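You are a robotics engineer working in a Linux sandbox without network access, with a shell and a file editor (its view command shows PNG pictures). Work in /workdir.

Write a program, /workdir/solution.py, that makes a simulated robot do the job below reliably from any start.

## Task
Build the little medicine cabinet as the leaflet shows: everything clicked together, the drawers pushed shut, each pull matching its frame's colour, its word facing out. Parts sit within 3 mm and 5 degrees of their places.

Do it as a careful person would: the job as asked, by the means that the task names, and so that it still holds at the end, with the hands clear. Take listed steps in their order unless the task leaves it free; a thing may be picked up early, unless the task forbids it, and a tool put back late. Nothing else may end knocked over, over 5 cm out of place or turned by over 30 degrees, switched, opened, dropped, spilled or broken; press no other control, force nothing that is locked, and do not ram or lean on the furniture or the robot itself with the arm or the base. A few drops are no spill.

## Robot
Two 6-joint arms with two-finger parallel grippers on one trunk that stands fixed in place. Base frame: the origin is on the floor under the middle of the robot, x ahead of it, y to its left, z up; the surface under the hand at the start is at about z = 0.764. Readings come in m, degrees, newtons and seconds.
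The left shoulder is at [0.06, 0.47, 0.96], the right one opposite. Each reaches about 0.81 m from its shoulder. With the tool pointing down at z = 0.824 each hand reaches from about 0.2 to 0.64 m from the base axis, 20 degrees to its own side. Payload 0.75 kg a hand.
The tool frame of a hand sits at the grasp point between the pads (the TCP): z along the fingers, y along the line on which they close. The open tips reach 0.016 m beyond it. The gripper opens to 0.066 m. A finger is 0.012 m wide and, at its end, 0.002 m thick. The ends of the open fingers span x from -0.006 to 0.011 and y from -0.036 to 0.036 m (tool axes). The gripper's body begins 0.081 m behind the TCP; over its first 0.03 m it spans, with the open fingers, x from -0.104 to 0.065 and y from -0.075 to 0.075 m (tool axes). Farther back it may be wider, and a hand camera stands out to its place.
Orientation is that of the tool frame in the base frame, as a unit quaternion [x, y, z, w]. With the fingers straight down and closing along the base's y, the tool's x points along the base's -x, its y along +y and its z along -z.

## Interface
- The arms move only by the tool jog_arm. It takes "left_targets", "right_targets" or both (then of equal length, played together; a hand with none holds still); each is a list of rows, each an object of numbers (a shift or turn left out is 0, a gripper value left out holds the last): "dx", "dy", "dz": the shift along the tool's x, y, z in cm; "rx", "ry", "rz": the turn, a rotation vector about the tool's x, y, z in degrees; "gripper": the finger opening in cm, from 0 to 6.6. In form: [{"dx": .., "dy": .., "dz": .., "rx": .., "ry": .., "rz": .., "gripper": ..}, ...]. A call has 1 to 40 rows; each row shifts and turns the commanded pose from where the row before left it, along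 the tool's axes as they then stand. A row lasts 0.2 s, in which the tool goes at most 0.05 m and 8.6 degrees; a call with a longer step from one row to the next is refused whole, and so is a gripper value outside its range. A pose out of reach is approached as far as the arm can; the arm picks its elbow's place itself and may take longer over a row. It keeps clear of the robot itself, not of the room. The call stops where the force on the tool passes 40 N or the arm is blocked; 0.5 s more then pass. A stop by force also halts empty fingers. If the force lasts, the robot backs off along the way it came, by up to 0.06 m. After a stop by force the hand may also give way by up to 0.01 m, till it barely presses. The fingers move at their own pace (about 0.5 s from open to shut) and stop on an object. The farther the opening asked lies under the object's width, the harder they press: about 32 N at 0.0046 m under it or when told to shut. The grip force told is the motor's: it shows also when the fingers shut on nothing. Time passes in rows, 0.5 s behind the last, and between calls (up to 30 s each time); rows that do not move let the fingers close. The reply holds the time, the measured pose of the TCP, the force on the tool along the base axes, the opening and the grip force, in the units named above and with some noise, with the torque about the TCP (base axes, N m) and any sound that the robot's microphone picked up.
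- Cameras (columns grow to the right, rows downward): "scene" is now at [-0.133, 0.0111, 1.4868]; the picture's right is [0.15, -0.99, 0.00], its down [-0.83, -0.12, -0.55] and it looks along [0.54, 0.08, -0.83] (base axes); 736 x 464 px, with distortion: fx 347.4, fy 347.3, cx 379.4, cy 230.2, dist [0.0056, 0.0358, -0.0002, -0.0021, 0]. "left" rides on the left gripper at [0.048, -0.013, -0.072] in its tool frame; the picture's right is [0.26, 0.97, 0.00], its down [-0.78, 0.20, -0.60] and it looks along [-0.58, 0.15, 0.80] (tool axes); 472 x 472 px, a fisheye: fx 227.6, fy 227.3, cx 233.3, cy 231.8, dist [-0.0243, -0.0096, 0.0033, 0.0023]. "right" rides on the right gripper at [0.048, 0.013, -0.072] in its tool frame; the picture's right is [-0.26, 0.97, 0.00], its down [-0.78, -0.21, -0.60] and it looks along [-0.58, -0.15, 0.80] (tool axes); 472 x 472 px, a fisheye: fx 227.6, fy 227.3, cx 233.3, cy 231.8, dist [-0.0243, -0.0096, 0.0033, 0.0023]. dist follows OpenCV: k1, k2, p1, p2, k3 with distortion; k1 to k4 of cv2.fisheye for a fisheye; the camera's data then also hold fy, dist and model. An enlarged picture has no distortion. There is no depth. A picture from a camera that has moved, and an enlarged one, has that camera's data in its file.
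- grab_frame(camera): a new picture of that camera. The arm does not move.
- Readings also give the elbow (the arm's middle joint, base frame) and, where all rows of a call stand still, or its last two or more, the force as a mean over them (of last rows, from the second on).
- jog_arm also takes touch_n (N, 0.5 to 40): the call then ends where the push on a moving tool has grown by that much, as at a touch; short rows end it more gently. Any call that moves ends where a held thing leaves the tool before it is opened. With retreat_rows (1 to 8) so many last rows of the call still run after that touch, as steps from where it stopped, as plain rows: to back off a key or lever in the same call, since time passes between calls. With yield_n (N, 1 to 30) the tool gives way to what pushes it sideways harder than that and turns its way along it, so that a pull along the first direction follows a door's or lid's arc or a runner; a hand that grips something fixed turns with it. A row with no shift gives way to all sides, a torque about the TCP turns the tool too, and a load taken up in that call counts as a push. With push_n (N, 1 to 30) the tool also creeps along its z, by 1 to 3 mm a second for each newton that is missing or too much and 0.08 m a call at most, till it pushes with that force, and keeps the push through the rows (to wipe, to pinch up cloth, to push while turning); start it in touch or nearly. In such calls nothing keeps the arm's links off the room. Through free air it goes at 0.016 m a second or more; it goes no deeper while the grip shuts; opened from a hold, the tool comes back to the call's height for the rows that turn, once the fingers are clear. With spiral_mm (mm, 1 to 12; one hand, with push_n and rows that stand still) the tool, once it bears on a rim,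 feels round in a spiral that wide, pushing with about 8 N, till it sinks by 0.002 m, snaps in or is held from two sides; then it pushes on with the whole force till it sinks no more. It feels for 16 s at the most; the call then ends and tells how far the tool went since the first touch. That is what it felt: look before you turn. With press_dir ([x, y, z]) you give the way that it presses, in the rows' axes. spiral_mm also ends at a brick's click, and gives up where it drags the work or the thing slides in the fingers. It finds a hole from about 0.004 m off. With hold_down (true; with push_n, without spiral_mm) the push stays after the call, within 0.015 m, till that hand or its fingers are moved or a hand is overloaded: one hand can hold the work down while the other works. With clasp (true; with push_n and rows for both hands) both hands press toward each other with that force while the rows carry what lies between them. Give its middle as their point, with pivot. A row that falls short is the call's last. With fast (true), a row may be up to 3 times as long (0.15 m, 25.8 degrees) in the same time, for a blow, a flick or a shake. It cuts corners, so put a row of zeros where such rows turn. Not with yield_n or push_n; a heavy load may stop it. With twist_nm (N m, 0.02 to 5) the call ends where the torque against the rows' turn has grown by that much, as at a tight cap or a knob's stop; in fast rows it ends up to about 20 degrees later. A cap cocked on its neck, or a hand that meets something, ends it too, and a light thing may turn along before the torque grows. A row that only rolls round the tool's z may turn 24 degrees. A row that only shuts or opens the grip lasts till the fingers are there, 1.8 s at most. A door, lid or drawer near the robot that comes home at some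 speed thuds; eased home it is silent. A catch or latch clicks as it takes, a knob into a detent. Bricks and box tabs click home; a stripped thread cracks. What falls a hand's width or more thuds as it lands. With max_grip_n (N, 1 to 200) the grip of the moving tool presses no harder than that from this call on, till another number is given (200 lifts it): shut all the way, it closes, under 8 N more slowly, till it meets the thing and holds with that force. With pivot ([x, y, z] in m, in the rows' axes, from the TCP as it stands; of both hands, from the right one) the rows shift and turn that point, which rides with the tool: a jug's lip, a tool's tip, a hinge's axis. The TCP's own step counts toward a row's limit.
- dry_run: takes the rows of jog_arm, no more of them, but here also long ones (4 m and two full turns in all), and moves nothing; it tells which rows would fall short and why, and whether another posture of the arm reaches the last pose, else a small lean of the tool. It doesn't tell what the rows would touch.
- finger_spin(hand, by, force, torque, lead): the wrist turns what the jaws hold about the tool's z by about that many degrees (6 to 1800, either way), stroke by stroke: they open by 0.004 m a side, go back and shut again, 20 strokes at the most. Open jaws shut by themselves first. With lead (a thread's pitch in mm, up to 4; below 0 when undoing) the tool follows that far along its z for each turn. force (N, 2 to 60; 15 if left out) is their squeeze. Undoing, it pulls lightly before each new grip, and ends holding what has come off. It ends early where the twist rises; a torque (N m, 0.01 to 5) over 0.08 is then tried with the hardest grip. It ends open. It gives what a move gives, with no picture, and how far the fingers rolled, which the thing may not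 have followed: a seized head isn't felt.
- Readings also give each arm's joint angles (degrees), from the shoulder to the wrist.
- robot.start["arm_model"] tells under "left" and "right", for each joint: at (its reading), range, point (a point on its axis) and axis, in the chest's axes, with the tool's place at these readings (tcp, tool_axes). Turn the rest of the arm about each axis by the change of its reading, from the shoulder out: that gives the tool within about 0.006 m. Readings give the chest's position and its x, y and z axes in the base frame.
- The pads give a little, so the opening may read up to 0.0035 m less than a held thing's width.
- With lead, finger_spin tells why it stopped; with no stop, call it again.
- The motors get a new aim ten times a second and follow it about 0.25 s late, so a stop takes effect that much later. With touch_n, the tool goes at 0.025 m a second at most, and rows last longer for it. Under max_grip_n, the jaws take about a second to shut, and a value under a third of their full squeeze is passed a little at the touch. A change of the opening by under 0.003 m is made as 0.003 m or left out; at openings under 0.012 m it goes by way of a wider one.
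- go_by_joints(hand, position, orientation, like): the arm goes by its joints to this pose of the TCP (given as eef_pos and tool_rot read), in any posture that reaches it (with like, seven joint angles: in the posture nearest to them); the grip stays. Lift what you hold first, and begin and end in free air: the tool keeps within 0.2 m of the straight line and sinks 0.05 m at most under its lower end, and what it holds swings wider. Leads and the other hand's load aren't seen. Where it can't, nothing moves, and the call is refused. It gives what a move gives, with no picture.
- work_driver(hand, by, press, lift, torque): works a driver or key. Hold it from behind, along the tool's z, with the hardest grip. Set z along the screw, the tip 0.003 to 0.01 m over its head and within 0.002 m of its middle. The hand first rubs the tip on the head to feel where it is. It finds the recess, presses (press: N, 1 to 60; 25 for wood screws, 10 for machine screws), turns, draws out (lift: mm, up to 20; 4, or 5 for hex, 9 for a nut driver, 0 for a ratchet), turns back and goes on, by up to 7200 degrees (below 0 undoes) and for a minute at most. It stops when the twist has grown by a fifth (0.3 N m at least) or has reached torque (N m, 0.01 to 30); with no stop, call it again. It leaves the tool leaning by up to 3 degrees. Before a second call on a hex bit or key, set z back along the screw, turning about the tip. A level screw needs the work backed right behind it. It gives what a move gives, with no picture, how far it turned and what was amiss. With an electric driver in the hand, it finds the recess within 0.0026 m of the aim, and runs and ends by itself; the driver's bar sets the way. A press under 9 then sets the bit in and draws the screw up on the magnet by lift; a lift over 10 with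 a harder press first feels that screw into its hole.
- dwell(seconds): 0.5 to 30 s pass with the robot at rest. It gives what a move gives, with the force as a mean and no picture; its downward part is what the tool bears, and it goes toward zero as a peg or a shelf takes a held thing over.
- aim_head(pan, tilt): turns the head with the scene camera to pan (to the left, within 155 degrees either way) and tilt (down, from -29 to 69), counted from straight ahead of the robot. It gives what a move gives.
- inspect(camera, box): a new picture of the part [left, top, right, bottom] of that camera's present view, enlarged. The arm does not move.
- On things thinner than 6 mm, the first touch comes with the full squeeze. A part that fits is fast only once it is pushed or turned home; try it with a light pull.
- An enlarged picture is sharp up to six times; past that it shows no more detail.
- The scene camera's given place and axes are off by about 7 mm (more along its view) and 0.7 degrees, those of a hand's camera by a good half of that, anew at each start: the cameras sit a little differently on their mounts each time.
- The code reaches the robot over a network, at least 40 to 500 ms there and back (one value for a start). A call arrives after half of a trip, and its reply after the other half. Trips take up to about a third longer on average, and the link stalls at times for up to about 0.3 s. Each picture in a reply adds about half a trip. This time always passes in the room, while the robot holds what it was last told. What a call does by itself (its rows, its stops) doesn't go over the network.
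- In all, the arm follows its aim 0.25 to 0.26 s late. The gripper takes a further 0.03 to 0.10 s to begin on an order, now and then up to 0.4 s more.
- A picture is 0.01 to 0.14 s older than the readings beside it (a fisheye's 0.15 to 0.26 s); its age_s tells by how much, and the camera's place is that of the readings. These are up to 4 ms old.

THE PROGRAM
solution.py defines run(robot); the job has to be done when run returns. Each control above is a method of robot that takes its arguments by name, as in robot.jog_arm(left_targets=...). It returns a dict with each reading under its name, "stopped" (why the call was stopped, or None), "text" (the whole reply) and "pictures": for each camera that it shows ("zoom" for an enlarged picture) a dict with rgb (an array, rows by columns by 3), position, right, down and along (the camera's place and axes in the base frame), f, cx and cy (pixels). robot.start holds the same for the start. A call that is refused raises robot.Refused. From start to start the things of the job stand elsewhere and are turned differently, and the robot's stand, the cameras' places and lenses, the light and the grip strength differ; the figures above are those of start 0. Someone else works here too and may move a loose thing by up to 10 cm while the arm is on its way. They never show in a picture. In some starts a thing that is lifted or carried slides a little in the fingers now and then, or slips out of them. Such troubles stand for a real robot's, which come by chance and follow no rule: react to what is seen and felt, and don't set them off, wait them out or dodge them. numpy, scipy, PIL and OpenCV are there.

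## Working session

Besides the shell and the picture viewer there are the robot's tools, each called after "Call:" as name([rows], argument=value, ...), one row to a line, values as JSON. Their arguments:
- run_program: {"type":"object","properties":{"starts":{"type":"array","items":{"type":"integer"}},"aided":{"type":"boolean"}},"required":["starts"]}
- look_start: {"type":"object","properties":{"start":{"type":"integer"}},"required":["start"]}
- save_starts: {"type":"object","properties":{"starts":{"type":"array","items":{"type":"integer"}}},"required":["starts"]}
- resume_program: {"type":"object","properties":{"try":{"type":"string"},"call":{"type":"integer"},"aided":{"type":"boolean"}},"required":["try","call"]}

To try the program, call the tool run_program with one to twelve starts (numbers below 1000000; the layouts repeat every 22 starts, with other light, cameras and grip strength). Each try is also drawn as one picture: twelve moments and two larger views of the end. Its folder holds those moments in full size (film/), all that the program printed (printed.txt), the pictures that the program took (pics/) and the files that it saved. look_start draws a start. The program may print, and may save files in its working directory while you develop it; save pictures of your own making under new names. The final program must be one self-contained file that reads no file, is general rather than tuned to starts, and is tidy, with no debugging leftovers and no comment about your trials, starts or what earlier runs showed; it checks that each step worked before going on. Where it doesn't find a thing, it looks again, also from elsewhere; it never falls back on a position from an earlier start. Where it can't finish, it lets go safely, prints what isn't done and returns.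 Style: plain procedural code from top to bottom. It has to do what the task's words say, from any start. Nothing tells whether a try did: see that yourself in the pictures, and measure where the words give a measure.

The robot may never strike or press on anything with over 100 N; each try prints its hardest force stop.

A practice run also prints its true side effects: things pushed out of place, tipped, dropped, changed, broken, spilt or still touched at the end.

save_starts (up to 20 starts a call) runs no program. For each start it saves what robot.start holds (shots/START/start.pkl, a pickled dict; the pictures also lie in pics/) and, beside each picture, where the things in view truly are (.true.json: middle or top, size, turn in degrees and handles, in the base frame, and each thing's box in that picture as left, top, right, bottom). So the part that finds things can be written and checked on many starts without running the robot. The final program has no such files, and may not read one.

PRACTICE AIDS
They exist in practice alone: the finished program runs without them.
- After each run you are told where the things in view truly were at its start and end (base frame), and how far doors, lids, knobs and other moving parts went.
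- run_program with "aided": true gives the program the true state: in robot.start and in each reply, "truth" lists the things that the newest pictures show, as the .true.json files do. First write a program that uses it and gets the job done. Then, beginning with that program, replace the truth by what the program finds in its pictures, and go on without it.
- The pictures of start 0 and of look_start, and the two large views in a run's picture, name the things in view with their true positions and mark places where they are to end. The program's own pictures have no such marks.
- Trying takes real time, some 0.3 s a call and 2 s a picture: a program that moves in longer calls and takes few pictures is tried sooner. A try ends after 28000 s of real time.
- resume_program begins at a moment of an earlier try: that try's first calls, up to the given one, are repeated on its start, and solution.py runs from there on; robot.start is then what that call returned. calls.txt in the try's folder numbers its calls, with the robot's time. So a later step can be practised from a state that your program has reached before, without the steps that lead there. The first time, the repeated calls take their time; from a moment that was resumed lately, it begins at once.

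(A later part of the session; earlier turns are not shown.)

View /workdir/runs/043_start75/film.png

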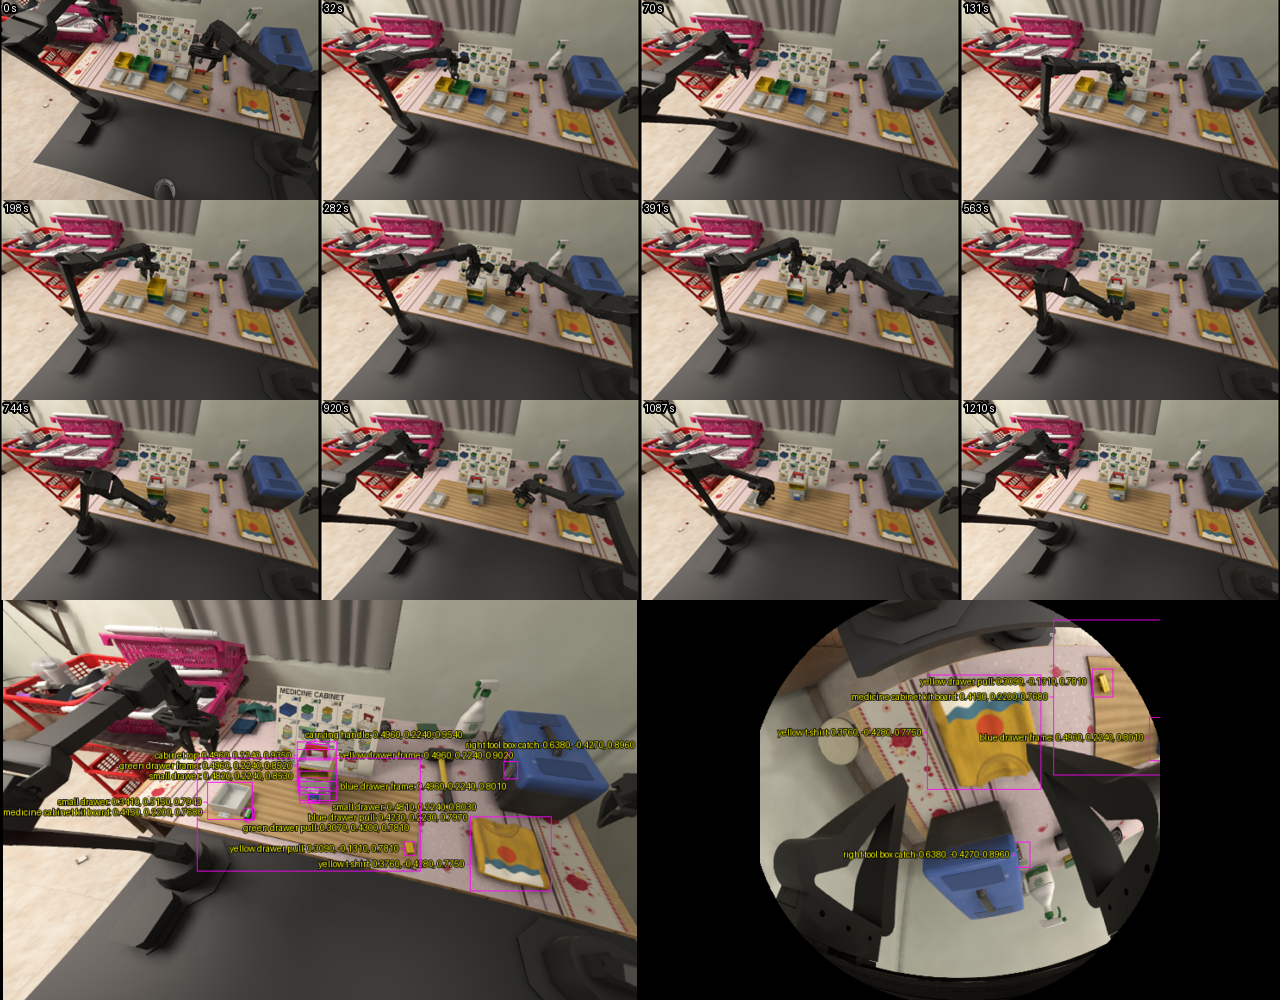

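```bash
cd /workdir && sed -n 1115,1470p runs/043_start75/log.txt | grep -v "~" | cut -c1-200; echo; sed -n 1340,1445p runs/043_start75/log.txt | cut -c1-140
```

```text
  . step click the green pull on
  . plan green pull 3 7 2.64 151 [('right', [422, -124, 793], [44, 41, 80, 0, 59, -98]), ('right', [459, -94, 794], [43, 50, 61, 0, 68, 70]), ('right', [449, -88, 792], [60, 53, 71, -53, 69, 113]), ('
  . travel right 32 0.0 False
  . errors right [-0.54  0.11 -0.38  0.86 -0.85  3.18 -1.03  0.65  1.58] shift [-0.62  1.2  -0.15 -0.01  0.05 -0.01]
  . faces [ 8.3 23.9 42.2 27.6]
  . at [ 1.06 -0.65  1.44] [ 0.01 -0.11  0.03]
  . at [0.27 0.1  0.3 ] [0.09 0.12 0.17]
  . gap 41.4
  . at [-0.87 -0.45 -2.55] [-0.46  0.02  0.03]
  . grip [ 0.39  0.05 -0.19  0.14 -1.91  0.15]
  . travel right 31 0.0 False
  . at [ 0.26  0.82 -2.71] [0.03 0.14 0.03]
== set down call 487 t=0
  . plan green pull 2 3.5 2.37 178 [('right', [450, -88, 791], [60, 53, 70, -52, 68, 111]), ('right', [360, -63, 790], [39, 54, 66, 38, 81, 51]), ('left', [350, -57, 797], [-65, 49, 64, 15, 50, -45]),
  . travel right 10 0.0 False
  . faces [ 6.8 35.6 45.4 17.2]
  . at [0.59 1.09 1.65] [-0.11  0.37  0.3 ]
  . at [0.34 1.01 2.56] [-0.24 -0.14  0.32]
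  . at [-0.28 -0.18  0.25] [0.06 0.   0.03]
  . gap 41.4
  . at [-0.78 -0.35 -2.79] [ 0.28  0.09 -0.47]
  . grip [ 1.04 -0.1  -0.95 -0.26  0.88 -0.31]
  . travel right 18 0.0 False
  . at [-0.08 -0.51 -2.28] [ 0.15 -0.17  0.05]
== set down call 503 t=0
  . plan green pull 1 3.5 1.15 6 [('left', [370, -65, 801], [-66, 50, 65, 25, 44, -52]), ('left', [386, 218, 858], [-45, 13, 116, 24, 39, -68])]
  . travel right 29 0.0 False
  . travel left 26 0.0 False
  . faces [118.1 151.9 153.1 125. ]
  . at [-0.91  1.57 -4.26] [-0.27  0.27  0.04]
  . at [0.61 0.37 3.37] [-0.35  0.05 -0.05]
  . at [-0.45 -0.23  0.88] [ 0.31 -0.13  0.28]
  . gap 40.8
  . at [-0.99  0.8  -4.28] [-0.34  0.39 -0.  ]
  . grip [  2.87   1.12 -16.17   1.8   -0.18   0.13]
  . travel left 21 0.0 False
  . errors left [-0.49 -0.25  0.06 -0.71  0.42  1.28 11.79  1.38 -1.43] shift [ 0.37  0.31  0.3  -0.24  0.16 -0.1 ]
  . watch right 2.02 [350 -11 866] [ 57  38  69   2  66 -26]
  . travel right 23 0.0 False
  . errors right [-0.41  0.25 -0.59  1.01 -0.86  3.15  0.18 -0.78  1.34] shift [-0.23 -0.19  0.45 -0.11 -0.13 -0.1 ]
  . sight scene [-2.83  4.91 33.89  1.72  1.07  1.1 ] [5.07 1.23 5.94 2.91 4.26 2.53]
  . sight left [-3.91  3.99 33.76 -0.22 -1.73  0.69] [1.85 0.81 2.32 1.98 2.02 1.83]
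  . sight left [-4.02  4.14 33.72 -0.43 -1.95  0.58] [1.85 0.82 2.34 1.99 2.03 1.83]
  . relative [-3.75  4.37 34.24 -0.27 -0.69  1.05] ['scene', 'left']
  . sight scene [-1.74 -2.47 11.93  0.51 -2.74  0.15] [5.02 1.4  6.86 3.01 2.88 2.59]
  . sight left [-3.59 -3.69 13.36  0.1  -1.48  0.61] [1.86 0.78 2.25 2.01 2.03 1.87]
  . sight scene [-2.91 -2.73 13.    0.26 -3.31  0.47] [5.01 1.4  6.89 3.08 2.87 2.7 ]
  . sight left [-3.52 -3.78 13.3   0.27 -1.5   0.79] [1.86 0.77 2.25 2.01 2.03 1.87]
  . relative [-3.46 -3.19 13.31 -0.31 -2.01  0.48] ['scene', 'left']
     true blue drawer frame [0.457, 0.224, 0.801] -87.0 0
     true green drawer frame [0.457, 0.224, 0.852] -87.0 0
     true green drawer pull [0.384, 0.217, 0.858] -87.0 102
  . line up [ 4.17  2.45  0.   -0.29  1.56 -0.48] 4.71
  . line up [ 0.47  0.28  0.   -1.14  2.52  0.43] 5.7
  . line up [ 0.11  0.53  0.   -1.05  2.63  0.55] 5.82
  . line up [ 0.22 -0.06  0.   -1.12  2.68  0.54] 5.32
  . line up [ 0.39 -0.09  0.   -0.88  2.56 -0.24] 5.3
  . line up [ 0.27  0.73  0.   -0.84  2.47 -0.33] 6.2
  . line up [ 0.06  0.71  0.   -0.76  2.48 -0.09] 6.21
  . line up [ 0.2   0.13  0.   -1.01  2.45 -0.12] 6.4
  . lowered [-0.48 -0.92 -1.64  0.91 -2.41  0.11] [-7.1  4.  11.4]
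  . sight scene [-2.92 -0.58  6.34  3.02 -3.22  2.8 ] [5.21 1.05 7.08 3.17 3.67 3.26]
  . sight left [-4.68 -1.5   9.2   1.04 -3.47  0.66] [1.84 1.24 2.32 2.06 2.12 1.96]
  . sight scene [-4.67 -0.8   8.17  3.87 -3.81  4.69] [5.12 0.81 7.04 3.13 3.92 3.46]
  . sight left [-4.96 -2.32  9.33  1.1  -2.96  1.47] [1.84 1.07 2.29 2.02 2.04 1.92]
  . relative [-4.54 -1.49  8.77  1.79 -3.23  1.53] ['scene', 'left']
     true blue drawer frame [0.462, 0.225, 0.801] -88.0 0
     true green drawer frame [0.462, 0.225, 0.852] -88.0 0
     true green drawer pull [0.387, 0.219, 0.852] -88.0 99
  . sight scene [-1.47 -2.16 10.6  -0.19 -3.55 -0.27] [5.03 1.57 6.77 2.88 2.09 2.06]
  . sight left [-3.5  -2.94 12.34 -0.49 -1.06  1.38] [1.82 0.84 2.34 2.07 2.05 1.88]
  . sight right [-5.07 -1.76 12.91 -3.37 10.87 -0.3 ] [1.21 4.44 0.89 0.65 1.27 0.6 ]
  . sight scene [-3.01 -2.72 12.13 -1.81 -2.24  0.93] [4.72 1.63 6.27 2.32 1.64 1.65]
  . relative [-4.67 -2.94 13.4  -2.35  4.11  0.13] ['scene', 'left', 'right']
     true blue drawer frame [0.467, 0.225, 0.801] -89.0 0
     true green drawer frame [0.467, 0.225, 0.852] -89.0 0
     true green drawer pull [0.394, 0.22, 0.857] -89.0 102
  . sight scene [-0.26  0.18 11.25  2.37 -6.15  1.76] [4.58 1.22 7.01 2.95 2.47 2.4 ]
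  . sight left [-2.2  -1.48 12.92  0.39 -5.87 -0.73] [2.19 0.73 3.26 2.16 2.16 1.97]
  . sight scene [-1.71  0.03 12.75  2.17 -6.74  2.3 ] [4.6  1.21 7.12 3.06 3.02 2.7 ]
  . relative [-1.97 -0.8  12.97  0.36 -6.1   0.02] ['scene', 'left']
     true blue drawer frame [0.472, 0.224, 0.801] -89.0 0
     true green drawer frame [0.472, 0.224, 0.852] -89.0 0
     true green drawer pull [0.399, 0.222, 0.859] -89.0 98
  . sight scene [-1.12 -0.1  11.97  0.54 -2.42  0.72] [5.   1.46 6.52 2.62 2.07 1.95]
  . sight left [-3.66 -1.21 14.19 -0.73 -0.13  0.48] [1.9  0.84 2.48 2.11 2.07 1.92]
  . sight right [-4.73  2.   14.66 -2.39 11.47  0.03] [1.42 4.72 0.94 0.64 1.31 0.61]
  . relative [-4.87 -0.92 15.48 -1.73  5.19  0.2 ] ['scene', 'left', 'right']
     true blue drawer frame [0.477, 0.224, 0.801] -90.0 0
     true green drawer frame [0.477, 0.224, 0.852] -89.0 0
     true green drawer pull [0.404, 0.222, 0.859] -89.0 103
  . sight right [-3.98 -0.   14.72 -1.89  7.22  0.08] [1.56 5.06 1.24 0.73 1.33 0.68]
  . sight scene [-3.66 -1.28 14.41  0.37  6.23  1.48] [5.94 1.44 5.84 2.7  3.18 2.3 ]
  . sight left [-2.11 -1.71 12.86 -0.82 -2.33  0.73] [2.47 0.9  3.32 2.1  2.14 1.99]
  . sight right [-3.97  0.14 14.67 -1.56  7.5  -0.07] [1.44 4.67 1.09 0.65 1.26 0.59]
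  . sight scene [-4.45 -1.24 15.16  0.4   5.22  1.59] [5.86 1.46 5.94 2.92 3.38 2.37]
  . relative [-4.09 -1.53 15.18 -1.28  4.44 -0.07] ['right', 'scene', 'left']
     true blue drawer frame [0.482, 0.224, 0.801] -90.0 0
     true green drawer frame [0.482, 0.224, 0.852] -89.0 0
     true green drawer pull [0.41, 0.222, 0.859] -89.0 98
  . sight right [-2.55  0.69 14.76 -1.23  2.38 -0.22] [1.94 6.37 1.82 0.83 1.55 0.84]
  . sight scene [-2.85 -0.55 14.48 -0.16  2.15  0.69] [5.91 1.93 6.57 4.1  5.18 3.71]
  . sight left [-4.59 -1.86 12.65 -0.8  -0.14  0.56] [2.75 0.84 2.96 2.03 2.13 2.05]
  . sight right [-2.86 -0.35 15.11 -0.73  2.53 -0.1 ] [1.76 5.73 1.56 0.72 1.36 0.63]
  . relative [-3.68 -1.37 15.09 -0.87  2.88  0.01] ['right', 'scene', 'left']
     true blue drawer frame [0.487, 0.224, 0.801] -89.0 0
     true green drawer frame [0.487, 0.224, 0.852] -89.0 0
     true green drawer pull [0.415, 0.222, 0.859] -89.0 93
  . sight left [-7.89 -3.12 14.38 -0.53 -0.57  0.4 ] [2.96 1.   2.98 2.01 2.12 2.08]
  . sight right [-2.48 -0.02 14.5  -0.01 -0.34 -0.32] [1.34 4.18 1.28 0.71 1.46 0.59]
  . relative [-3.91 -2.43 14.83 -0.37  1.36 -0.25] ['left', 'right']
     true blue drawer frame [0.492, 0.224, 0.801] -89.0 0
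     true green drawer frame [0.492, 0.224, 0.852] -89.0 0
     true green drawer pull [0.42, 0.222, 0.859] -89.0 89
Starting the step again: the place for the green pull is not seen
!! TROUBLE the place for the green pull is not seen call 573
  . travel right 23 0.0 False
  . travel left 23 5.61 False
  . there white 0.88
  . there yellow 0.88
  . lost scene ['blue frame']
  . travel right 14 0.0 False
  . lost right ['blue frame']
  . filled blue frame 0.77 0.7981568
  . travel right 14 0.0 False
  . drawer 1 0.85 0.49
  . drawer 0 0.85 1.9
     true blue drawer frame [0.496, 0.224, 0.801] -89.0 0
     true small drawer [0.482, 0.224, 0.853] -89.0 0
     true small drawer [0.481, 0.224, 0.803] -89.0 0
== refreshed call 584 t=0
  . step click the green pull on
  . plan green pull 1 3.5 2.54 2 [('left', [296, 467, 1070], [0, -24, 112, 0, 92, 0]), ('left', [315, 429, 805], [-30, 14, 135, 34, 52, -145])]
  . travel left 29 0.21 False
  . errors left [-0.34 -0.31  0.09 -0.64  0.39  1.42 10.55  0.48 -1.21] shift [ 0.02  0.98 -0.46  0.01 -0.    0.05]
  . at [-0.15  0.06 -0.1 ] [-0.03  0.01 -0.25]
  . travel left 25 0.0 False
  . there white 0.87
  . there green 0.83
  . there yellow 0.88
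  . drawer 1 0.85 0.68
  . drawer 0 0.84 1.88
     true blue drawer frame [0.496, 0.224, 0.801] -89.0 0
     true small drawer [0.482, 0.224, 0.853] -89.0 0
     true small drawer [0.481, 0.224, 0.803] -89.0 0
== refreshed call 596 t=0
  . step click the green pull on
  . plan green pull 1 3.5 1.28 22 [('left', [315, 424, 796], [-24, 11, 137, 27, 42, -141]), ('left', [429, 220, 858], [-40, 17, 110, 21, 39, -58])]
  . travel left 25 0.0 False
  . errors left [-0.41 -0.23  0.18 -0.63  0.32  1.28 11.35  0.23 -0.29] shift [ 0.2  -0.15 -0.32 -0.07 -0.04 -0.03]
  . faces [103.1 116.7 117.3  98. ]
Starting the step again: the green pull lies the other way round
!! TROUBLE the green pull lies the other way round call 600
  . travel left 25 0.0 False
  . there white 0.86
  . there green 0.82
  . there yellow 0.88
  . drawer 1 0.85 0.66
  . drawer 0 0.85 1.85
     true blue drawer frame [0.496, 0.224, 0.801] -89.0 0
     true small drawer [0.482, 0.224, 0.853] -89.0 0
     true small drawer [0.481, 0.224, 0.803] -89.0 0
== refreshed call 604 t=0
  . step click the green pull on
  . plan green pull 1 3.5 1.55 24 [('left', [315, 426, 797], [6, 7, 144, -37, 33, 125]), ('left', [430, 220, 858], [-40, 17, 110, 21, 39, -57])]
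  . travel left 22 0.0 False
  . errors left [-0.69 -0.48  0.83 -0.68  0.02  0.79 15.33 -0.92  1.1 ] shift [-2.4   0.46  0.69  0.19  0.07 -0.39]
  . faces [123.4 143.2 134.7 113.5]
Starting the step again: the green pull lies the other way round
!! TROUBLE the green pull lies the other way round call 608
  . travel left 22 0.0 False
  . there white 0.87
  . there green 0.84
  . there yellow 0.88

  ~left green #597 0.67 [ 2.5  0.9 -1.2  0.7  0.5 -0.8]
  . sight left [-4.59 -1.86 12.65 -0.8  -0.14  0.56] [2.75 0.84 2.96 2.03 2.13 2.05]
  ~right white #598 0.78 [ 0.3  1.  -0.4 -0.5  0.  -0.1]
  ~right green #599 0.66 [0.9 1.  0.2 0.7 0.3 0.1]
  . sight right [-2.86 -0.35 15.11 -0.73  2.53 -0.1 ] [1.76 5.73 1.56 0.72 1.36 0.63]
  ~scene white #600 0.87 [ 0.7  0.3 -0.6  0.1  0.  -0. ]
  ~scene green #601 0.76 [-0.1  0.6  0.1  0.9  0.2  1. ]
  ~left white #602 0.74 [ 0.8 -0.6 -0.8 -0.4  0.  -1. ]
  ~left green #603 0.67 [ 2.5  0.9 -1.2  0.7  0.5 -0.8]
  . relative [-3.68 -1.37 15.09 -0.87  2.88  0.01] ['right', 'scene', 'left']
     true blue drawer frame [0.487, 0.224, 0.801] -89.0 0
     true green drawer frame [0.487, 0.224, 0.852] -89.0 0
     true green drawer pull [0.415, 0.222, 0.859] -89.0 93
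  ~left green #604 0.00 [ 0.  0.  0.  0. -0.  0.]
  ~left green #605 0.00 [ 0.  0.  0.  0. -0.  0.]
  ~left green #606 0.00 [ 0.  0.  0.  0. -0.  0.]
  ~right white #607 0.69 [ 3.8 -0.3 -0.  -0.  -0.  -0. ]
  ~right green #608 0.52 [ 2.4 -0.7 -6.3 -5.2  3.1 -6.4]
  ~scene white #609 0.86 [ 2.9 -0.9  1.8  0.1  0.   0.1]
  ~scene green #610 0.54 [-4.6 -1.3 -4.1 -1.1  0.2  1.4]
  ~left white #611 0.97 [ 8.8  0.9  1.   1.1  0.1 -1.1]
  ~left green #612 0.62 [-0.1 -1.4  1.5  0.9 -0.2 -0.6]
  . sight left [-7.89 -3.12 14.38 -0.53 -0.57  0.4 ] [2.96 1.   2.98 2.01 2.12 2.08]
  ~right white #613 0.77 [ 0.1  0.5 -0.2 -0.   0.1  0.1]
  ~right green #614 0.65 [ 3.8  2.8  1.6  0.5  0.3 -0.7]
  . sight right [-2.48 -0.02 14.5  -0.01 -0.34 -0.32] [1.34 4.18 1.28 0.71 1.46 0.59]
  ~scene white #615 0.86 [ 0.3  0.1 -0.2  0.2 -0.1  0. ]
  ~scene green #616 0.52 [-2.2 -0.4 -2.  -0.9 -0.   1.1]
  ~left white #617 0.75 [ 1.1 -0.6 -1.  -0.5  0.  -1. ]
  ~left green #618 0.62 [-0.1 -1.4  1.5  0.9 -0.2 -0.6]
  . relative [-3.91 -2.43 14.83 -0.37  1.36 -0.25] ['left', 'right']
     true blue drawer frame [0.492, 0.224, 0.801] -89.0 0
     true green drawer frame [0.492, 0.224, 0.852] -89.0 0
     true green drawer pull [0.42, 0.222, 0.859] -89.0 89
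  ~left green #619 0.00 [ 0.  0.  0.  0. -0. -0.]
  ~left green #620 0.00 [ 0.  0.  0.  0. -0. -0.]
  ~left green #621 0.00 [ 0.  0.  0.  0. -0. -0.]
  ~right white #622 0.61 [ 5.1 -1.   0.2  0.6 -0.4  0.1]
  ~right green #623 0.58 [ 0.4  3.  -4.4  1.2 -1.5  0.7]
  ~scene white #624 0.78 [ 2.5 -1.   2.1 -0.1  0.1  0.3]
  ~scene green #625 0.13 [-0.6 -0.1 -0.5 -0.3  0.   0.4]
  ~left white #626 0.39 [-0.9  2.6  6.4  1.1  0.9 -0.7]
  ~right white #627 0.69 [-0.6 -1.8  0.5 -0.8  0.2 -0.2]
  ~right green #628 0.47 [-0.3  1.  -3.7  2.1 -1.7  0.6]
  ~scene white #629 0.81 [ 0.4  0.3 -0.5  0.1  0.   0.2]
  ~scene green #630 0.00 [ 0.9 -0.   0.7 -0.2 -0.   0.3]
  ~left white #631 0.32 [ 3.  -0.1  1.3 -0.1  0.5  0.5]
Starting the step again: the place for the green pull is not seen
!! TROUBLE the place for the green pull is not seen call 573
  . travel right 23 0.0 False
  . travel left 23 5.61 False
  . there white 0.88
  . there yellow 0.88
  ~scene blue/green/red/white/yellow #632 0.68 [26.7 -6.7 18.8  0.6 -1.  -2.4]
  . lost scene ['blue frame']
  . travel right 14 0.0 False
  . lost right ['blue frame']
  ~right blue/green/red/white/yellow #633 0.77 [-3.  -1.1  2.3 -0.1 -0.1  0.6]
  ~right blue/green/red/white/yellow #634 0.69 [ 1.5 -1.3  2.5  0.3 -0.4  9.6]
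  ~right blue/green/red/white/yellow #635 0.76 [ 3.6  5.7  2.7  0.  -0.2 20.7]
  . filled blue frame 0.77 0.7981568
  . travel right 14 0.0 False
  ~scene blue/green/red/white/yellow #636 0.90 [1.5 0.7 0.2 0.3 0.3 0.4]
  ~scene blue/green/red/white/yellow #637 0.88 [ 0.9 -0.2  2.   0.   0.  -0. ]
  ~scene white #638 0.85 [ 0.1  0.3 -0.   0.  -0.  -0. ]
  . drawer 1 0.85 0.49
  ~scene blue/white #639 0.85 [-1.1  0.1 -0.   0.  -0.  -0. ]
  . drawer 0 0.85 1.9
     true blue drawer frame [0.496, 0.224, 0.801] -89.0 0
     true small drawer [0.482, 0.224, 0.853] -89.0 0
     true small drawer [0.481, 0.224, 0.803] -89.0 0
== refreshed call 584 t=0
  . step click the green pull on
  . plan green pull 1 3.5 2.54 2 [('left', [296, 467, 1070], [0, -24, 112, 0, 92, 0]), ('left', [315, 429, 805], [-30, 14, 135, 34, 52, -145
  . travel left 29 0.21 False
  ~left white #640 0.58 [ 7.5  1.1 -4.3  0.1 -0.4  0. ]
  . errors left [-0.34 -0.31  0.09 -0.64  0.39  1.42 10.55  0.48 -1.21] shift [ 0.02  0.98 -0.46  0.01 -0.    0.05]
  ~left green #641 0.41 [-0.1  0.3  1.5  2.   0.2 -1.2]
  ~left green #642 0.81 [14.7  1.4 -4.3  0.5 -9.8 -3.4]
  . at [-0.15  0.06 -0.1 ] [-0.03  0.01 -0.25]
  ~left green #643 0.66 [-6.6  0.5 -0.5 -1.   0.   3.3]
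  . travel left 25 0.0 False
  . there white 0.87
  . there green 0.83
  . there yellow 0.88
  ~scene blue/green/red/white/yellow #644 0.89 [0.7 0.1 2.  0.2 0.1 0. ]
  ~scene blue/green/red/white/yellow #645 0.87 [ 0.2 -0.3  2.   0.   0.  -0. ]
  ~scene white #646 0.85 [-0.2  0.3 -0.   0.  -0.1 -0. ]
  . drawer 1 0.85 0.68
  ~scene blue/white #647 0.84 [ 0.   0.1 -0.   0.  -0.  -0. ]
  . drawer 0 0.84 1.88
     true blue drawer frame [0.496, 0.224, 0.801] -89.0 0
     true small drawer [0.482, 0.224, 0.853] -89.0 0
     true small drawer [0.481, 0.224, 0.803] -89.0 0
== refreshed call 596 t=0
  . step click the green pull on
  . plan green pull 1 3.5 1.28 22 [('left', [315, 424, 796], [-24, 11, 137, 27, 42, -141]), ('left', [429, 220, 858], [-40, 17, 110, 21, 39,
  . travel left 25 0.0 False
  ~left green/white #648 0.50 [ 7.5  2.  -4.8  0.1 -0.6 -0. ]
  . errors left [-0.41 -0.23  0.18 -0.63  0.32  1.28 11.35  0.23 -0.29] shift [ 0.2  -0.15 -0.32 -0.07 -0.04 -0.03]
  ~left green #649 0.67 [-0.4 -0.4  0.5 -0.6 -0.  -0.5]
  . faces [103.1 116.7 117.3  98. ]
Starting the step again: the green pull lies the other way round
!! TROUBLE the green pull lies the other way round call 600
  . travel left 25 0.0 False
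  . there white 0.86
```

```bash
cd /workdir && wc -l src/*.py && grep -n "^def " src/*.py | cut -c1-140
```

```text
    77 src/a_geom.py
   140 src/b_shapes.py
   248 src/c_see.py
    53 src/d_arm.py
   203 src/e_move.py
   109 src/f_look.py
   347 src/g_find.py
   233 src/h_plan.py
   222 src/i_hand.py
   201 src/j_fit.py
   247 src/k_job.py
  2080 total
src/a_geom.py:28:def turn(vector):
src/a_geom.py:32:def turn_vector(matrix):
src/a_geom.py:36:def pose(position=(0, 0, 0), rotation=np.eye(3)):
src/a_geom.py:43:def shift(x=0, y=0, z=0):
src/a_geom.py:47:def spin(vector):
src/a_geom.py:51:def apply(frame, points):
src/a_geom.py:55:def unit(vectors):
src/a_geom.py:59:def gap_between(a, b):
src/a_geom.py:65:def moved(frame, gap):
src/a_geom.py:69:def carried(frame):
src/a_geom.py:75:def heading(frame):
src/b_shapes.py:8:def block(x, y, z):
src/b_shapes.py:12:def post(y, rings, x=0.0):
src/b_shapes.py:17:def make_shape(colour, pieces, spacing):
src/b_shapes.py:48:def frame_shape(colour):
src/b_shapes.py:58:def top_shape():
src/b_shapes.py:67:def drawer_shape():
src/b_shapes.py:79:def handle_shape():
src/b_shapes.py:86:def pull_shape(colour):
src/b_shapes.py:92:def finger_shape(opening):
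src/b_shapes.py:103:def hand_shape(opening):
src/b_shapes.py:115:def join(parts):
src/b_shapes.py:131:def middle_of(shape):
src/b_shapes.py:136:def around(shape, place, margin):
src/c_see.py:4:def camera_pose(picture):
src/c_see.py:9:def project(picture, points):
src/c_see.py:30:def sample(image, pixels):
src/c_see.py:36:def first_hit(solids, eye, points):
src/c_see.py:50:def visible_edges(shape, place, screens=()):
src/c_see.py:74:def ramp(values, low, high):
src/c_see.py:78:def colour_maps(picture):
src/c_see.py:99:def tones(rgb):
src/c_see.py:105:def edge_evidence(picture, shape, place, screens, reach):
src/c_see.py:158:def fit_shape(picture, shape, guess, spread, screens=(), trust=None):
src/c_see.py:211:def silhouettes(picture, shape, place, scale=1.0):
src/c_see.py:224:def centre_by_colour(picture, shape, guess, reach):
src/d_arm.py:10:def about(axis, degrees):
src/d_arm.py:18:def arm_points(hand, q):
src/d_arm.py:28:def tool_at(hand, q):
src/d_arm.py:32:def joints_for(hand, tools):
src/d_arm.py:44:def within_limits(q, margin=0):
src/d_arm.py:48:def jacobian(hand, q):
src/e_move.py:16:def take_readings(reply):
src/e_move.py:31:def begin(robot):
src/e_move.py:46:def lag_at(hand, q):
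src/e_move.py:51:def other_hand(hand):
src/e_move.py:55:def true_tool(hand, q, errors=None):
src/e_move.py:61:def tool(hand):
src/e_move.py:65:def joints_to(hand, targets):
src/e_move.py:71:def joint_path(hand, start, goal, step=35, angle=7):
src/e_move.py:77:def straight_path(hand, start, goal, step=35, angle=7):
src/e_move.py:85:def send(hand, aims, opening=None):
src/e_move.py:105:def set_grip(hand, opening):
src/e_move.py:109:def follow(hand, path, opening=None, free=True):
src/e_move.py:126:def move_through(hand, targets, step=12, free=True):
src/e_move.py:136:def glide(hand, way, step=12, free=True):
src/e_move.py:140:def slopes_at(hand, point):
src/e_move.py:146:def turn_joint(hand, joint, angle, lag, rows=1, ease=True):
src/e_move.py:156:def above(hand, target, height):
src/e_move.py:162:def line_up(hand, target, point, fine):
src/e_move.py:182:def lower(hand, depth):
src/e_move.py:188:def press(hand, direction):
src/f_look.py:4:def photograph(camera, points=None):
src/f_look.py:19:def eye(camera):
src/f_look.py:24:def look(camera, shape, guess, spread, screens=(), picture=None, trust=None, astray=0):
src/f_look.py:42:def in_front(to_camera, screen, screen_place, shape, place):
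src/f_look.py:52:def find_mount(hand):
src/f_look.py:65:def hand_and_load(hand):
src/f_look.py:70:def hands():
src/f_look.py:74:def is_held(part):
src/f_look.py:78:def take_bearings(hand):
src/f_look.py:97:def learn_errors(hand):
src/g_find.py:14:def make_parts():
src/g_find.py:24:def cabinet():
src/g_find.py:29:def slot(level, out=0):
src/g_find.py:33:def drawers_in_cabinet(but=None):
src/g_find.py:37:def placed(things, place):
src/g_find.py:41:def on_plane(camera, picture, pixels, height):
src/g_find.py:48:def find_board(picture):
src/g_find.py:59:def inside_board(points):
src/g_find.py:67:def resting_trust(place, across, upright):
src/g_find.py:73:def guesses_at(camera, picture, part, pixel):
src/g_find.py:92:def unexplained(camera, picture, colour):
src/g_find.py:102:def search(parts, camera="scene"):
src/g_find.py:128:def known_things(but=None):
src/g_find.py:132:def identify(camera, wide, pixel, parts):
src/g_find.py:161:def lowest(shape, place):
src/g_find.py:165:def lies_flat(part):
src/g_find.py:169:def marks_misfit(picture, place):
src/g_find.py:190:def flip_shown(picture, place):
src/g_find.py:200:def read_pull(camera, part):
src/g_find.py:211:def level_head():
src/g_find.py:235:def look_for(part, shape, screens):
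src/g_find.py:245:def look_on_cabinet(part):
src/g_find.py:261:def check_cabinet():
src/g_find.py:269:def check_drawers():
src/g_find.py:298:def find(parts):
src/g_find.py:319:def refresh():
src/g_find.py:340:def share_shown(picture, shape, place, screens):
src/h_plan.py:9:def distance(shape, points):
src/h_plan.py:22:def room_for(shape, place, things):
src/h_plan.py:32:def room_over_board(points):
src/h_plan.py:38:def room_over_stand(points):
src/h_plan.py:43:def room_for_arm(hand, q, opening, things):
src/h_plan.py:57:def room_on_way(hand, q):
src/h_plan.py:70:def raised(hand, q, height, inward):
src/h_plan.py:79:def travel(hand, goal, opening=None):
src/h_plan.py:112:def grasp_at(point, approach, closing, depth):
src/h_plan.py:117:def grasps_of(kind, shape):
src/h_plan.py:140:def strain(hand, tools, margin=5):
src/h_plan.py:150:def approach_cost(hand, target, opening, back, things, margin=5):
src/h_plan.py:159:def free_spots(part, things):
src/h_plan.py:179:def route_for(part, goals, moves, margin):
src/h_plan.py:224:def plan(part, goals, promised=1):
src/i_hand.py:5:def park(hand):
src/i_hand.py:10:def face_kit(large_parts):
src/i_hand.py:23:def survey():
src/i_hand.py:35:def view_towards(hand, point, reach, height, lean):
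src/i_hand.py:42:def overlook(hand, point):
src/i_hand.py:53:def get_to_know(hand):
src/i_hand.py:68:def prepare():
src/i_hand.py:80:def hover(hand, target, way, opening=None):
src/i_hand.py:89:def grips(hand):
src/i_hand.py:95:def check_grip(hand):
src/i_hand.py:100:def look_at_load(hand, picture=None):
src/i_hand.py:120:def pick(hand, part, grasp):
src/i_hand.py:153:def let_go(hand):
src/i_hand.py:160:def set_down(hand, place):
src/i_hand.py:174:def fetch(part, goals, may_clear=True):
src/i_hand.py:193:def clear_way(part, goals):
src/i_hand.py:210:def put_at(part, places):
src/j_fit.py:9:def about_point(covariance, shape, place):
src/j_fit.py:15:def watch(hand, part, goal):
src/j_fit.py:44:def fused(views, prior):
src/j_fit.py:52:def sight(hand, cameras, goal, seat, base):
src/j_fit.py:100:def cabinet_stays():
src/j_fit.py:106:def drop_in(hand, seat, base):
src/j_fit.py:138:def run_up(hand, goal):
src/j_fit.py:150:def slide_in(hand, level, short):
src/j_fit.py:183:def fingertip_pose(point, direction, back):
src/k_job.py:11:def loose(name):
src/k_job.py:17:def way_to_press(part):
src/k_job.py:22:def press_from_above(part):
src/k_job.py:44:def is_at(part, seat):
src/k_job.py:52:def click_on(part, seats, base):
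src/k_job.py:81:def stack_on(name):
src/k_job.py:91:def drawer_goals(level):
src/k_job.py:98:def put_in_drawer(level):
src/k_job.py:112:def push_shut(level):
src/k_job.py:138:def fit_pull(level):
src/k_job.py:147:def needs_push(level, at_the_end):
src/k_job.py:155:def steps_left():
src/k_job.py:172:def within_reach(place):
src/k_job.py:177:def make_room(step):
src/k_job.py:199:def clear_hands():
src/k_job.py:207:def leave_off():
src/k_job.py:224:def run(robot):
```

```bash
cd /workdir && cat src/i_hand.py src/j_fit.py
```

```text
# ---------------------------------------------------------------- getting ready

def park(hand):
    if np.abs(state.joints[hand] - PARKED).max() > 4:
        travel(hand, PARKED)


def face_kit(large_parts):
    """Turns the head till its camera sees large parts of the kit."""
    for pan, tilt in ((14, 50), (-12, 50), (40, 50), (14, 35), (14, 64)):
        take_readings(state.robot.aim_head(pan=pan, tilt=tilt))
        state.lens["scene"] = photograph("scene")
        state.head, state.head_doubt = camera_pose(state.lens["scene"]), (8, 1)
        with suppress(Stuck):
            search(large_parts)
        if known_things():
            return
    raise Stuck("no part of the kit is found")


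def survey():
    """Finds all parts with the head's camera, the arms out of its way."""
    parts = list(state.parts.values())
    for part in parts:
        part.place = None
    face_kit([part for part in parts if part.kind in ("frame", "drawer", "top")])
    level_head()
    search([part for part in parts if part.kind in ("handle", "pull")])
    for part in parts:
        note("found", part.name, None if part.place is None else part.place[:3, 3], None if part.place is None else turn_vector(part.place))


def view_towards(hand, point, reach, height, lean):
    """A pose over the board from which the hand's camera looks outward, towards a point."""
    way = unit((point - SHOULDER[hand]) * (1, 1, 0))
    axes = turn(np.degrees(np.arctan2(way[1], way[0])) * Z) @ turn((180 - lean) * Y)
    return pose(SHOULDER[hand] * (1, 1, 0) + way * reach + (BOARD + height) * Z, axes)


def overlook(hand, point):
    """Brings a free hand's camera to where it sees the board round a point. Returns whether it can."""
    reach = norm((point - SHOULDER[hand])[:2]) - 170
    if state.held[hand] is not None or reach > 560:
        return False
    park(other_hand(hand))
    travel(hand, joints_to(hand, view_towards(hand, point, np.clip(reach, 280, 470), 240, -5)), 66)
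    take_bearings(hand)
    return True


def get_to_know(hand):
    """Looks at the board from several sides to learn where the hand and its camera truly are."""
    places = sorted((place[:3, 3] for _, place in known_things()), key=lambda point: norm(point - SHOULDER[hand]))
    mounted = False
    for index, roll, lean in ((1, 0, -10), (3, 50, 10), (5, -40, 0), (2, 20, 25), (4, -20, -20), (0, 0, 10)):
        point = places[index % len(places)]
        reach = np.clip(norm((point - SHOULDER[hand])[:2]) - 30, 330, 500)
        travel(hand, joints_to(hand, view_towards(hand, point, reach, 170, lean) @ spin(roll * Z)), 66)
        mounted = mounted or find_mount(hand)
        take_bearings(hand)
        if mounted and len(state.sightings[hand]) >= 3:
            return
    raise Stuck(f"the {hand} hand's camera does not find the parts")


def prepare():
    for hand in SHOULDER:
        follow(hand, joint_path(hand, state.joints[hand], PARKED))
    survey()
    for hand in SHOULDER:
        get_to_know(hand)
        park(hand)
    state.ready = True


# ---------------------------------------------------------------- taking and setting down

def hover(hand, target, way, opening=None):
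    """Brings the hand near a pose and makes sure of where it is."""
    park(other_hand(hand))
    travel(hand, np.clip(joints_to(hand, pose(way) @ target), LOW, HIGH))
    if opening is not None:
        set_grip(hand, opening)
    take_bearings(hand)


def grips(hand):
    """Whether the fingers are as far apart as the part that they should hold is wide."""
    width = state.held[hand].grasp.width
    return max(width - 3.5, 0.8) < state.gap[hand] < width + 3


def check_grip(hand):
    if not grips(hand):
        raise Stuck(f"the {state.held[hand].name} is not in the fingers")


def look_at_load(hand, picture=None):
    """Measures how the held part sits in the fingers. Returns whether it is seen there."""
    part = state.held[hand]
    picture = picture or photograph(hand, around(part.shape, inv(eye(hand)) @ part.place, 10))
    check_grip(hand)
    free = np.abs(part.grip[:3, :3])
    best = 0.5, None
    for slide, tilt, leeway in ((2, 1, 0.8), (3, 3, 2.3), (7, 14, 2.3)):
        spread = np.r_[free @ (slide, 1.5, slide), free @ (1, tilt, 1)]
        screens = hand_and_load(hand)[:1] + known_things(part)
        place, share, _ = look(hand, part.shape, part.place, spread, screens, picture, leeway * spread)
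        if share > best[0] + 0.05:
            best = share, place
        if best[0] > (0.88 if tilt == 1 else 0.75):
            break
    if best[1] is not None:
        part.place, part.grip = best[1], inv(best[1]) @ tool(hand)
    return best[1] is not None


def pick(hand, part, grasp):
    back = -(part.place @ grasp.pose)[:3, 2]
    hover(hand, part.place @ grasp.pose, 45 * unit(back + Z), grasp.opening)
    spread, trust = ((4, 3), resting_trust(part.place, (20, 20), (2, 1))) if lies_flat(part) else ((9, 5), (20, 20))
    picture = photograph(hand, around(part.shape, inv(eye(hand)) @ part.place, 16))
    place, share, _ = look(hand, part.shape, part.place, spread, known_things(part) + hand_and_load(hand), picture, trust, 12)
    if share < 0.65:
        park(hand)
        part.place = None
        raise Stuck(f"the {part.name} is not where it was")
    part.place = place
    if part.kind == "pull":
        flip, sure = flip_shown(picture, inv(eye(hand)) @ place)
        if sure and not np.allclose(flip, UPRIGHT):
            part.place = place @ flip
            raise Stuck(f"the {part.name} lies the other way round")
    target = place @ grasp.pose
    move_through(hand, [pose(18 * back) @ target])
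    for _ in range(3):
        if norm(move_through(hand, [target], 5)) < 1.5:
            break
    set_grip(hand, 0)
    note("gap", state.gap[hand])
    part.grip, part.grasp = inv(place) @ tool(hand), grasp
    part.grip[:3, 3] -= part.grip[:3, 1] * (part.grip[:3, 1] @ (part.grip - grasp.pose)[:3, 3])
    state.held[hand] = part
    check_grip(hand)
    glide(hand, 45 * Z, free=False)
    if not look_at_load(hand):
        raise Stuck(f"the {part.name} is not seen in the fingers")
    note("grip", gap_between(grasp.pose, part.grip))


def let_go(hand):
    """Opens the fingers and takes them away."""
    part, state.held[hand] = state.held[hand], None
    set_grip(hand, part.grasp.opening)
    glide(hand, -38 * tool(hand)[:3, 2] + 8 * Z, 6)


def set_down(hand, place):
    part = state.held[hand]
    hover(hand, place @ part.grip, 40 * Z)
    look_at_load(hand)
    follow(hand, straight_path(hand, state.joints[hand], above(hand, place @ part.grip, 5), 8))
    lower(hand, (part.place - place)[2, 3] + 2)
    let_go(hand)
    trust = resting_trust(place, (20, 20), (2, 1))
    part.place, share, _ = look(hand, part.shape, place, (4, 4), known_things(part) + hand_and_load(hand), None, trust, 12)
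    if share < 0.65:
        part.place = place
        raise Stuck(f"the {part.name} is not where it was set down")


def fetch(part, goals, may_clear=True):
    """Takes a part in a grip with which it can be brought to one of the goals. Returns the hand and that goal."""
    later = []
    for _ in range(6):
        route = plan(part, goals, max(len(later), 1))[1]
        if not route and may_clear and not is_held(part) and clear_way(part, goals):
            continue
        if not route:
            break
        (hand, grasp, place), *later = route
        if not is_held(part):
            pick(hand, part, grasp)
        if not later:
            return hand, place
        set_down(hand, place)
        note("save", "set down")
    raise Stuck(f"no way is found to take the {part.name} to its place")


def clear_way(part, goals):
    """Moves aside a loose part that leaves no route for this one. Returns whether there was such a part."""
    others = [other for other in state.parts.values() if other.place is not None and other is not part and other is not cabinet()]
    for other in sorted(others, key=lambda other: norm((other.place - part.place)[:3, 3]))[:5]:
        place, other.place = other.place, None
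        route = route_for(part, goals, 2 + (part.kind == "pull"), 5)[1]
        other.place = place
        if route:
            needed = [(part.shape, stop) for _, _, stop in route[:-1]] + [(ELBOW_ROOM, cabinet().place)]
            spots = free_spots(other, known_things(other) + needed)
            with suppress(Stuck):
                put_at(other, [spot for spot in spots if norm((spot - part.place)[:3, 3]) > norm((place - part.place)[:3, 3]) + 60])
                return True
            clear_hands()
    return False


def put_at(part, places):
    """Sets a part down at whichever of these places is nearest and easiest.

    A part that sits askew in the fingers may have to be let go a little above the board.
    """
    goals = [SimpleNamespace(place=shift(z=height) @ place, way_out=35 * Z,
                             cost=norm(gap_between(part.place, place)) / 150 + height)
             for place in places for height in (0, 6, 14)[:1 + 2 * is_held(part)]]
    if not goals:
        raise Stuck(f"there is no room for the {part.name}")
    hand, goal = fetch(part, goals, False)
    set_down(hand, goal.place)
    park(hand)


# ---------------------------------------------------------------- fitting parts together

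# How far from its seat a part first meets the cabinet, and how far it may then be off to the side.
ENTRY = {"frame": (5.3, 0.7), "top": (5, 0.7), "handle": (9.7, 0.6), "pull": (8.6, 0.4)}


def about_point(covariance, shape, place):
    """The covariance of a shape's pose, for the origin of the frame in which the shape has that place."""
    lever = carried(place @ pose(middle_of(shape)))
    return lever @ covariance @ lever.T


def watch(hand, part, goal):
    """Brings a free hand's camera to where it sees, from the side, a part meet the cabinet. Returns whether it can."""
    things = known_things() + [(hand_shape(round(state.gap[other_hand(hand)])), tool(other_hand(hand)))]
    corners = apply(goal, part.shape["edges"][::len(part.shape["edges"]) // 25, :3])
    point, side = apply(goal, part.middle * (part.kind != "drawer")), np.sign(-SHOULDER[hand][1])
    options = []
    for yaw, slope, reach, dip in product((45, 60, 75, 90), (15, 25, 35, 45), (200, 250, 300), (26, 40, 55, 68)):
        swing = turn((heading(goal if part.kind in ("drawer", "pull") else UPRIGHT) + side * yaw) * Z)
        camera = point - reach * swing @ turn(slope * Y) @ X
        view = pose(camera, swing @ turn((90 + slope + dip) * Y)) @ pose(-state.mount[hand][:3, 3])
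        options.append((strain(hand, view) + abs(yaw - 70) / 40 + slope / 40 + reach / 200, camera, view))
    best = np.inf, None
    for cost, camera, view in sorted(options, key=lambda option: option[0]):
        if cost >= best[0]:
            break
        screens = [solid @ inv(place) for shape, place in things if shape is not part.shape for solid in shape["solids"]]
        screens += [solid @ inv(view) for solid in hand_shape(66)["solids"][:4]]
        cost += 3 * np.mean(first_hit(screens, camera, corners)[0] < 0.97)
        cost += 0.3 * max(25 - room_for_arm(hand, joints_to(hand, view), 66, things), 0)
        if cost < best[0]:
            best = cost, view
    if best[1] is None:
        return False
    note("watch", hand, best[0], np.int32(best[1][:3, 3]), np.int32(joints_to(hand, best[1])))
    travel(hand, joints_to(hand, best[1]), 66)
    take_bearings(hand)
    return True


def fused(views, prior):
    """The pose that agrees best with several (share, pose, covariance) and, weakly, with a prior one."""
    information, pull = np.diag(np.repeat((6.0, 5.0), 3) ** -2), np.zeros(6)
    for _, seen, doubt in views.values():
        information, pull = information + inv(doubt), pull + inv(doubt) @ gap_between(prior, seen)
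    return moved(prior, inv(information) @ pull)


def sight(hand, cameras, goal, seat, base):
    """Corrects the pose that the held part is to get, and its grip, from how the cameras see it beside its base.

    cameras: for each, where on the cabinet it last saw the seat.
    base: the shape that has the seat, its place on the cabinet, and the cabinet's other pieces.
    """
    part = state.held[hand]
    shape, base_seat, others = base
    points = np.r_[around(part.shape, part.place, 10), around(part.shape, goal, 20)]
    pictures = {camera: photograph(camera, None if camera == hand else apply(inv(eye(camera)), points)) for camera in cameras}
    check_grip(hand)
    if hand in cameras:
        look_at_load(hand, pictures[hand])
        cameras[hand] = inv(cabinet().place) @ goal
    prior, views = inv(goal) @ part.place, {}
    for spread, (camera, picture) in product(((5, 4), (2, 1.5)), pictures.items()):
        seen_goal = cabinet().place @ cameras[camera]
        seen = part.place if camera == hand else seen_goal @ fused(views, prior)
        screens = placed(others, seen_goal @ inv(seat))
        screens += hand_and_load(hand)[:1] if camera == hand else [(hand_shape(round(state.gap[hand])), seen @ part.grip)]
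        found, base_share, base_doubt = look(camera, shape, seen_goal @ inv(seat) @ base_seat, (spread[0], 1),
                                             screens + [(part.shape, seen)], picture, (6, 1.5))
        if base_share < 0.5:
            continue
        found_goal = found @ inv(base_seat) @ seat
        cameras[camera] = inv(cabinet().place) @ found_goal
        if camera == hand:
            seen, share, part_doubt = look(camera, part.shape, seen, (0.5, 1), screens + [(shape, found)], picture, (2, 1))
        else:
            seen, share, part_doubt = look(camera, part.shape, found_goal @ inv(seen_goal) @ seen, spread,
                                           screens + [(shape, found)], picture, (6, 5))
        if share < 0.6 or (camera in views and share + base_share < views[camera][0] - 0.05):
            continue
        ray = np.r_[seen[:3, :3].T @ unit((seen - eye(camera))[:3, 3]), 0, 0, 0]
        doubt = about_point(part_doubt, part.shape, UPRIGHT) + about_point(base_doubt, shape, inv(seen) @ found)
        doubt += np.diag(np.repeat((0.2, 0.3 + 1.2 * (camera == hand)), 3) ** 2) + np.outer(ray, ray) * 2.5 ** 2
        views[camera] = share + base_share, inv(found_goal) @ seen, doubt
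        note("sight", camera, gap_between(UPRIGHT, views[camera][1]), np.sqrt(np.diag(doubt)))
    if not views:
        raise Stuck(f"the place for the {part.name} is not seen")
    relative = fused(views, prior)
    note("relative", gap_between(UPRIGHT, relative), list(views))
    held = pose(rotation=goal[:3, :3] @ relative[:3, :3])
    held[:3, 3] = (tool(hand) - held @ part.grip)[:3, 3]
    part.place, part.grip = held, inv(held) @ tool(hand)
    return held @ inv(relative)


def cabinet_stays():
    before = cabinet().place
    if not check_cabinet() or norm((cabinet().place - before)[:3, 3]) > 15:
        raise Stuck("the cabinet is no longer where it was")


def drop_in(hand, seat, base):
    """Lowers the held part onto its base till it has caught there."""
    part = state.held[hand]
    entry, fine = ENTRY[part.kind]
    hover(hand, cabinet().place @ seat @ part.grip, (entry + 22) * Z)
    look_at_load(hand)
    cameras = [other_hand(hand)] * watch(other_hand(hand), part, shift(z=entry) @ cabinet().place @ seat)
    cameras = dict.fromkeys(cameras + ["scene"] + [hand] * (part.kind == "pull"), seat)
    cabinet_stays()
    goal = sight(hand, cameras, cabinet().place @ seat, seat, base)
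    state.snapped = False
    for _ in range(8):
        follow(hand, straight_path(hand, state.joints[hand], joints_to(hand, shift(z=entry + 14) @ goal @ part.grip), 8))
        follow(hand, straight_path(hand, state.joints[hand], above(hand, shift(z=entry) @ goal @ part.grip, 5), 4))
        goal = sight(hand, cameras, goal, seat, base)
        note("truth", part.name.split()[0], "blue drawer frame")
        foot = inv(part.grip) @ shift(z=-50 * (part.kind == "frame"))
        if np.abs(gap_between(goal, part.place)[[0, 1, 3, 4, 5]]).max() > 3.5:
            continue
        line_up(hand, shift(z=entry) @ goal @ part.grip, foot, fine)
        lower(hand, (part.place - goal)[2, 3] - entry + 6)
        note("lowered", gap_between(shift(z=entry) @ goal, part.place), state.force[hand])
        if state.snapped:
            return
        goal = sight(hand, cameras, goal, seat, base)
        note("truth", part.name.split()[0], "blue drawer frame")
        miss = gap_between(shift(z=entry) @ goal, part.place)
        if miss[2] < -2 and norm(miss[:2]) < 2.5:
            return
    raise Stuck(f"the {part.name} does not go into its place")


def run_up(hand, goal):
    """Brings the held drawer's back end close before the middle of the frame's opening."""
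    part, end, offset = state.held[hand], shift(x=110), np.zeros(6)
    for _ in range(6):
        move_through(hand, [moved(goal @ shift(x=x) @ end, offset) @ inv(end) @ part.grip for x in (-127, -114)], 5)
        miss = gap_between(goal @ shift(x=-114) @ end, part.place @ end)
        note("miss", miss)
        if (np.abs(miss) < (2.5, 1.3, 0.8, 1, 1.2, 1.2)).all():
            return
        offset -= 0.3 * miss


def slide_in(hand, level, short):
    """Carries the held drawer into its frame, till it is about `short` of being shut or slips. Returns how far it is out."""
    part, seat, base = state.held[hand], slot(level) @ shift(z=2.3), (cabinet().shape, UPRIGHT, [])
    hover(hand, cabinet().place @ seat @ shift(x=-126) @ part.grip, 4 * Z)
    look_at_load(hand)
    cameras = [other_hand(hand)] * watch(other_hand(hand), part, cabinet().place @ seat @ shift(x=-115))
    cameras = dict.fromkeys(cameras + ["scene", hand], seat)
    cabinet_stays()
    goal = sight(hand, cameras, cabinet().place @ seat, seat, base)
    move_through(hand, [goal @ shift(x=x) @ part.grip for x in (-126, -116)], 5)
    try:
        for _ in range(10):
            goal = sight(hand, cameras, goal, seat, base)
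            out = -gap_between(goal, part.place)[0]
            note("truth", "small drawer", "blue drawer frame")
            if out < short + 4:
                return out
            if out > 107:
                run_up(hand, goal)
                glide(hand, (-gap_between(goal, part.place)[0] - 102) * goal[:3, 0], 2, free=False)
            else:
                move_through(hand, [goal @ shift(x=-max(out - 26, short)) @ part.grip], 4, free=False)
            before = cabinet().place
            check_cabinet()
            goal = cabinet().place @ inv(before) @ goal
        raise Stuck(f"the {part.name} does not go into its frame")
    except Stuck:
        if not grips(hand):
            return -gap_between(goal, part.place)[0]
        move_through(hand, [goal @ shift(x=-126) @ part.grip], 5, free=False)
        raise


def fingertip_pose(point, direction, back):
    """The hand and tool pose that best bring the shut fingertips to a point, along a direction, from `back` before it."""
    tips, options = np.concatenate(finger_shape(0)["corners"]), []
    for lean, yaw, roll in product(range(0, 61, 10), range(0, 360, 15), range(0, 360, 45)):
        approach = turn(yaw * Z) @ turn(-lean * Y) @ -Z
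        if (lean or not yaw) and approach @ direction > 0.3:
            target = grasp_at(point, approach, turn(roll * approach) @ turn(yaw * Z) @ Y, 0)
            ends = apply(target, tips[tips[:, 2] > 0]) - point
            target = pose(-ends[ends @ direction > (ends @ direction).max() - 0.5].mean(0)) @ target
            options += [(strain(hand, target) + 3 * (1 - approach @ direction), hand, target) for hand in SHOULDER]
    best = np.inf, None, None
    for cost, hand, target in sorted(options, key=lambda option: option[0]):
        if cost >= best[0]:
            break
        cost += approach_cost(hand, pose(-5 * direction) @ target, 0, [-back * direction / 2, -back * direction], known_things())
        if cost < best[0]:
            best = cost, hand, target
    note("fingertip", best[1], best[0], best[1] and np.int32(joints_to(best[1], best[2])), best[1] and best[2][:3, 2])
    return best[1:]
```

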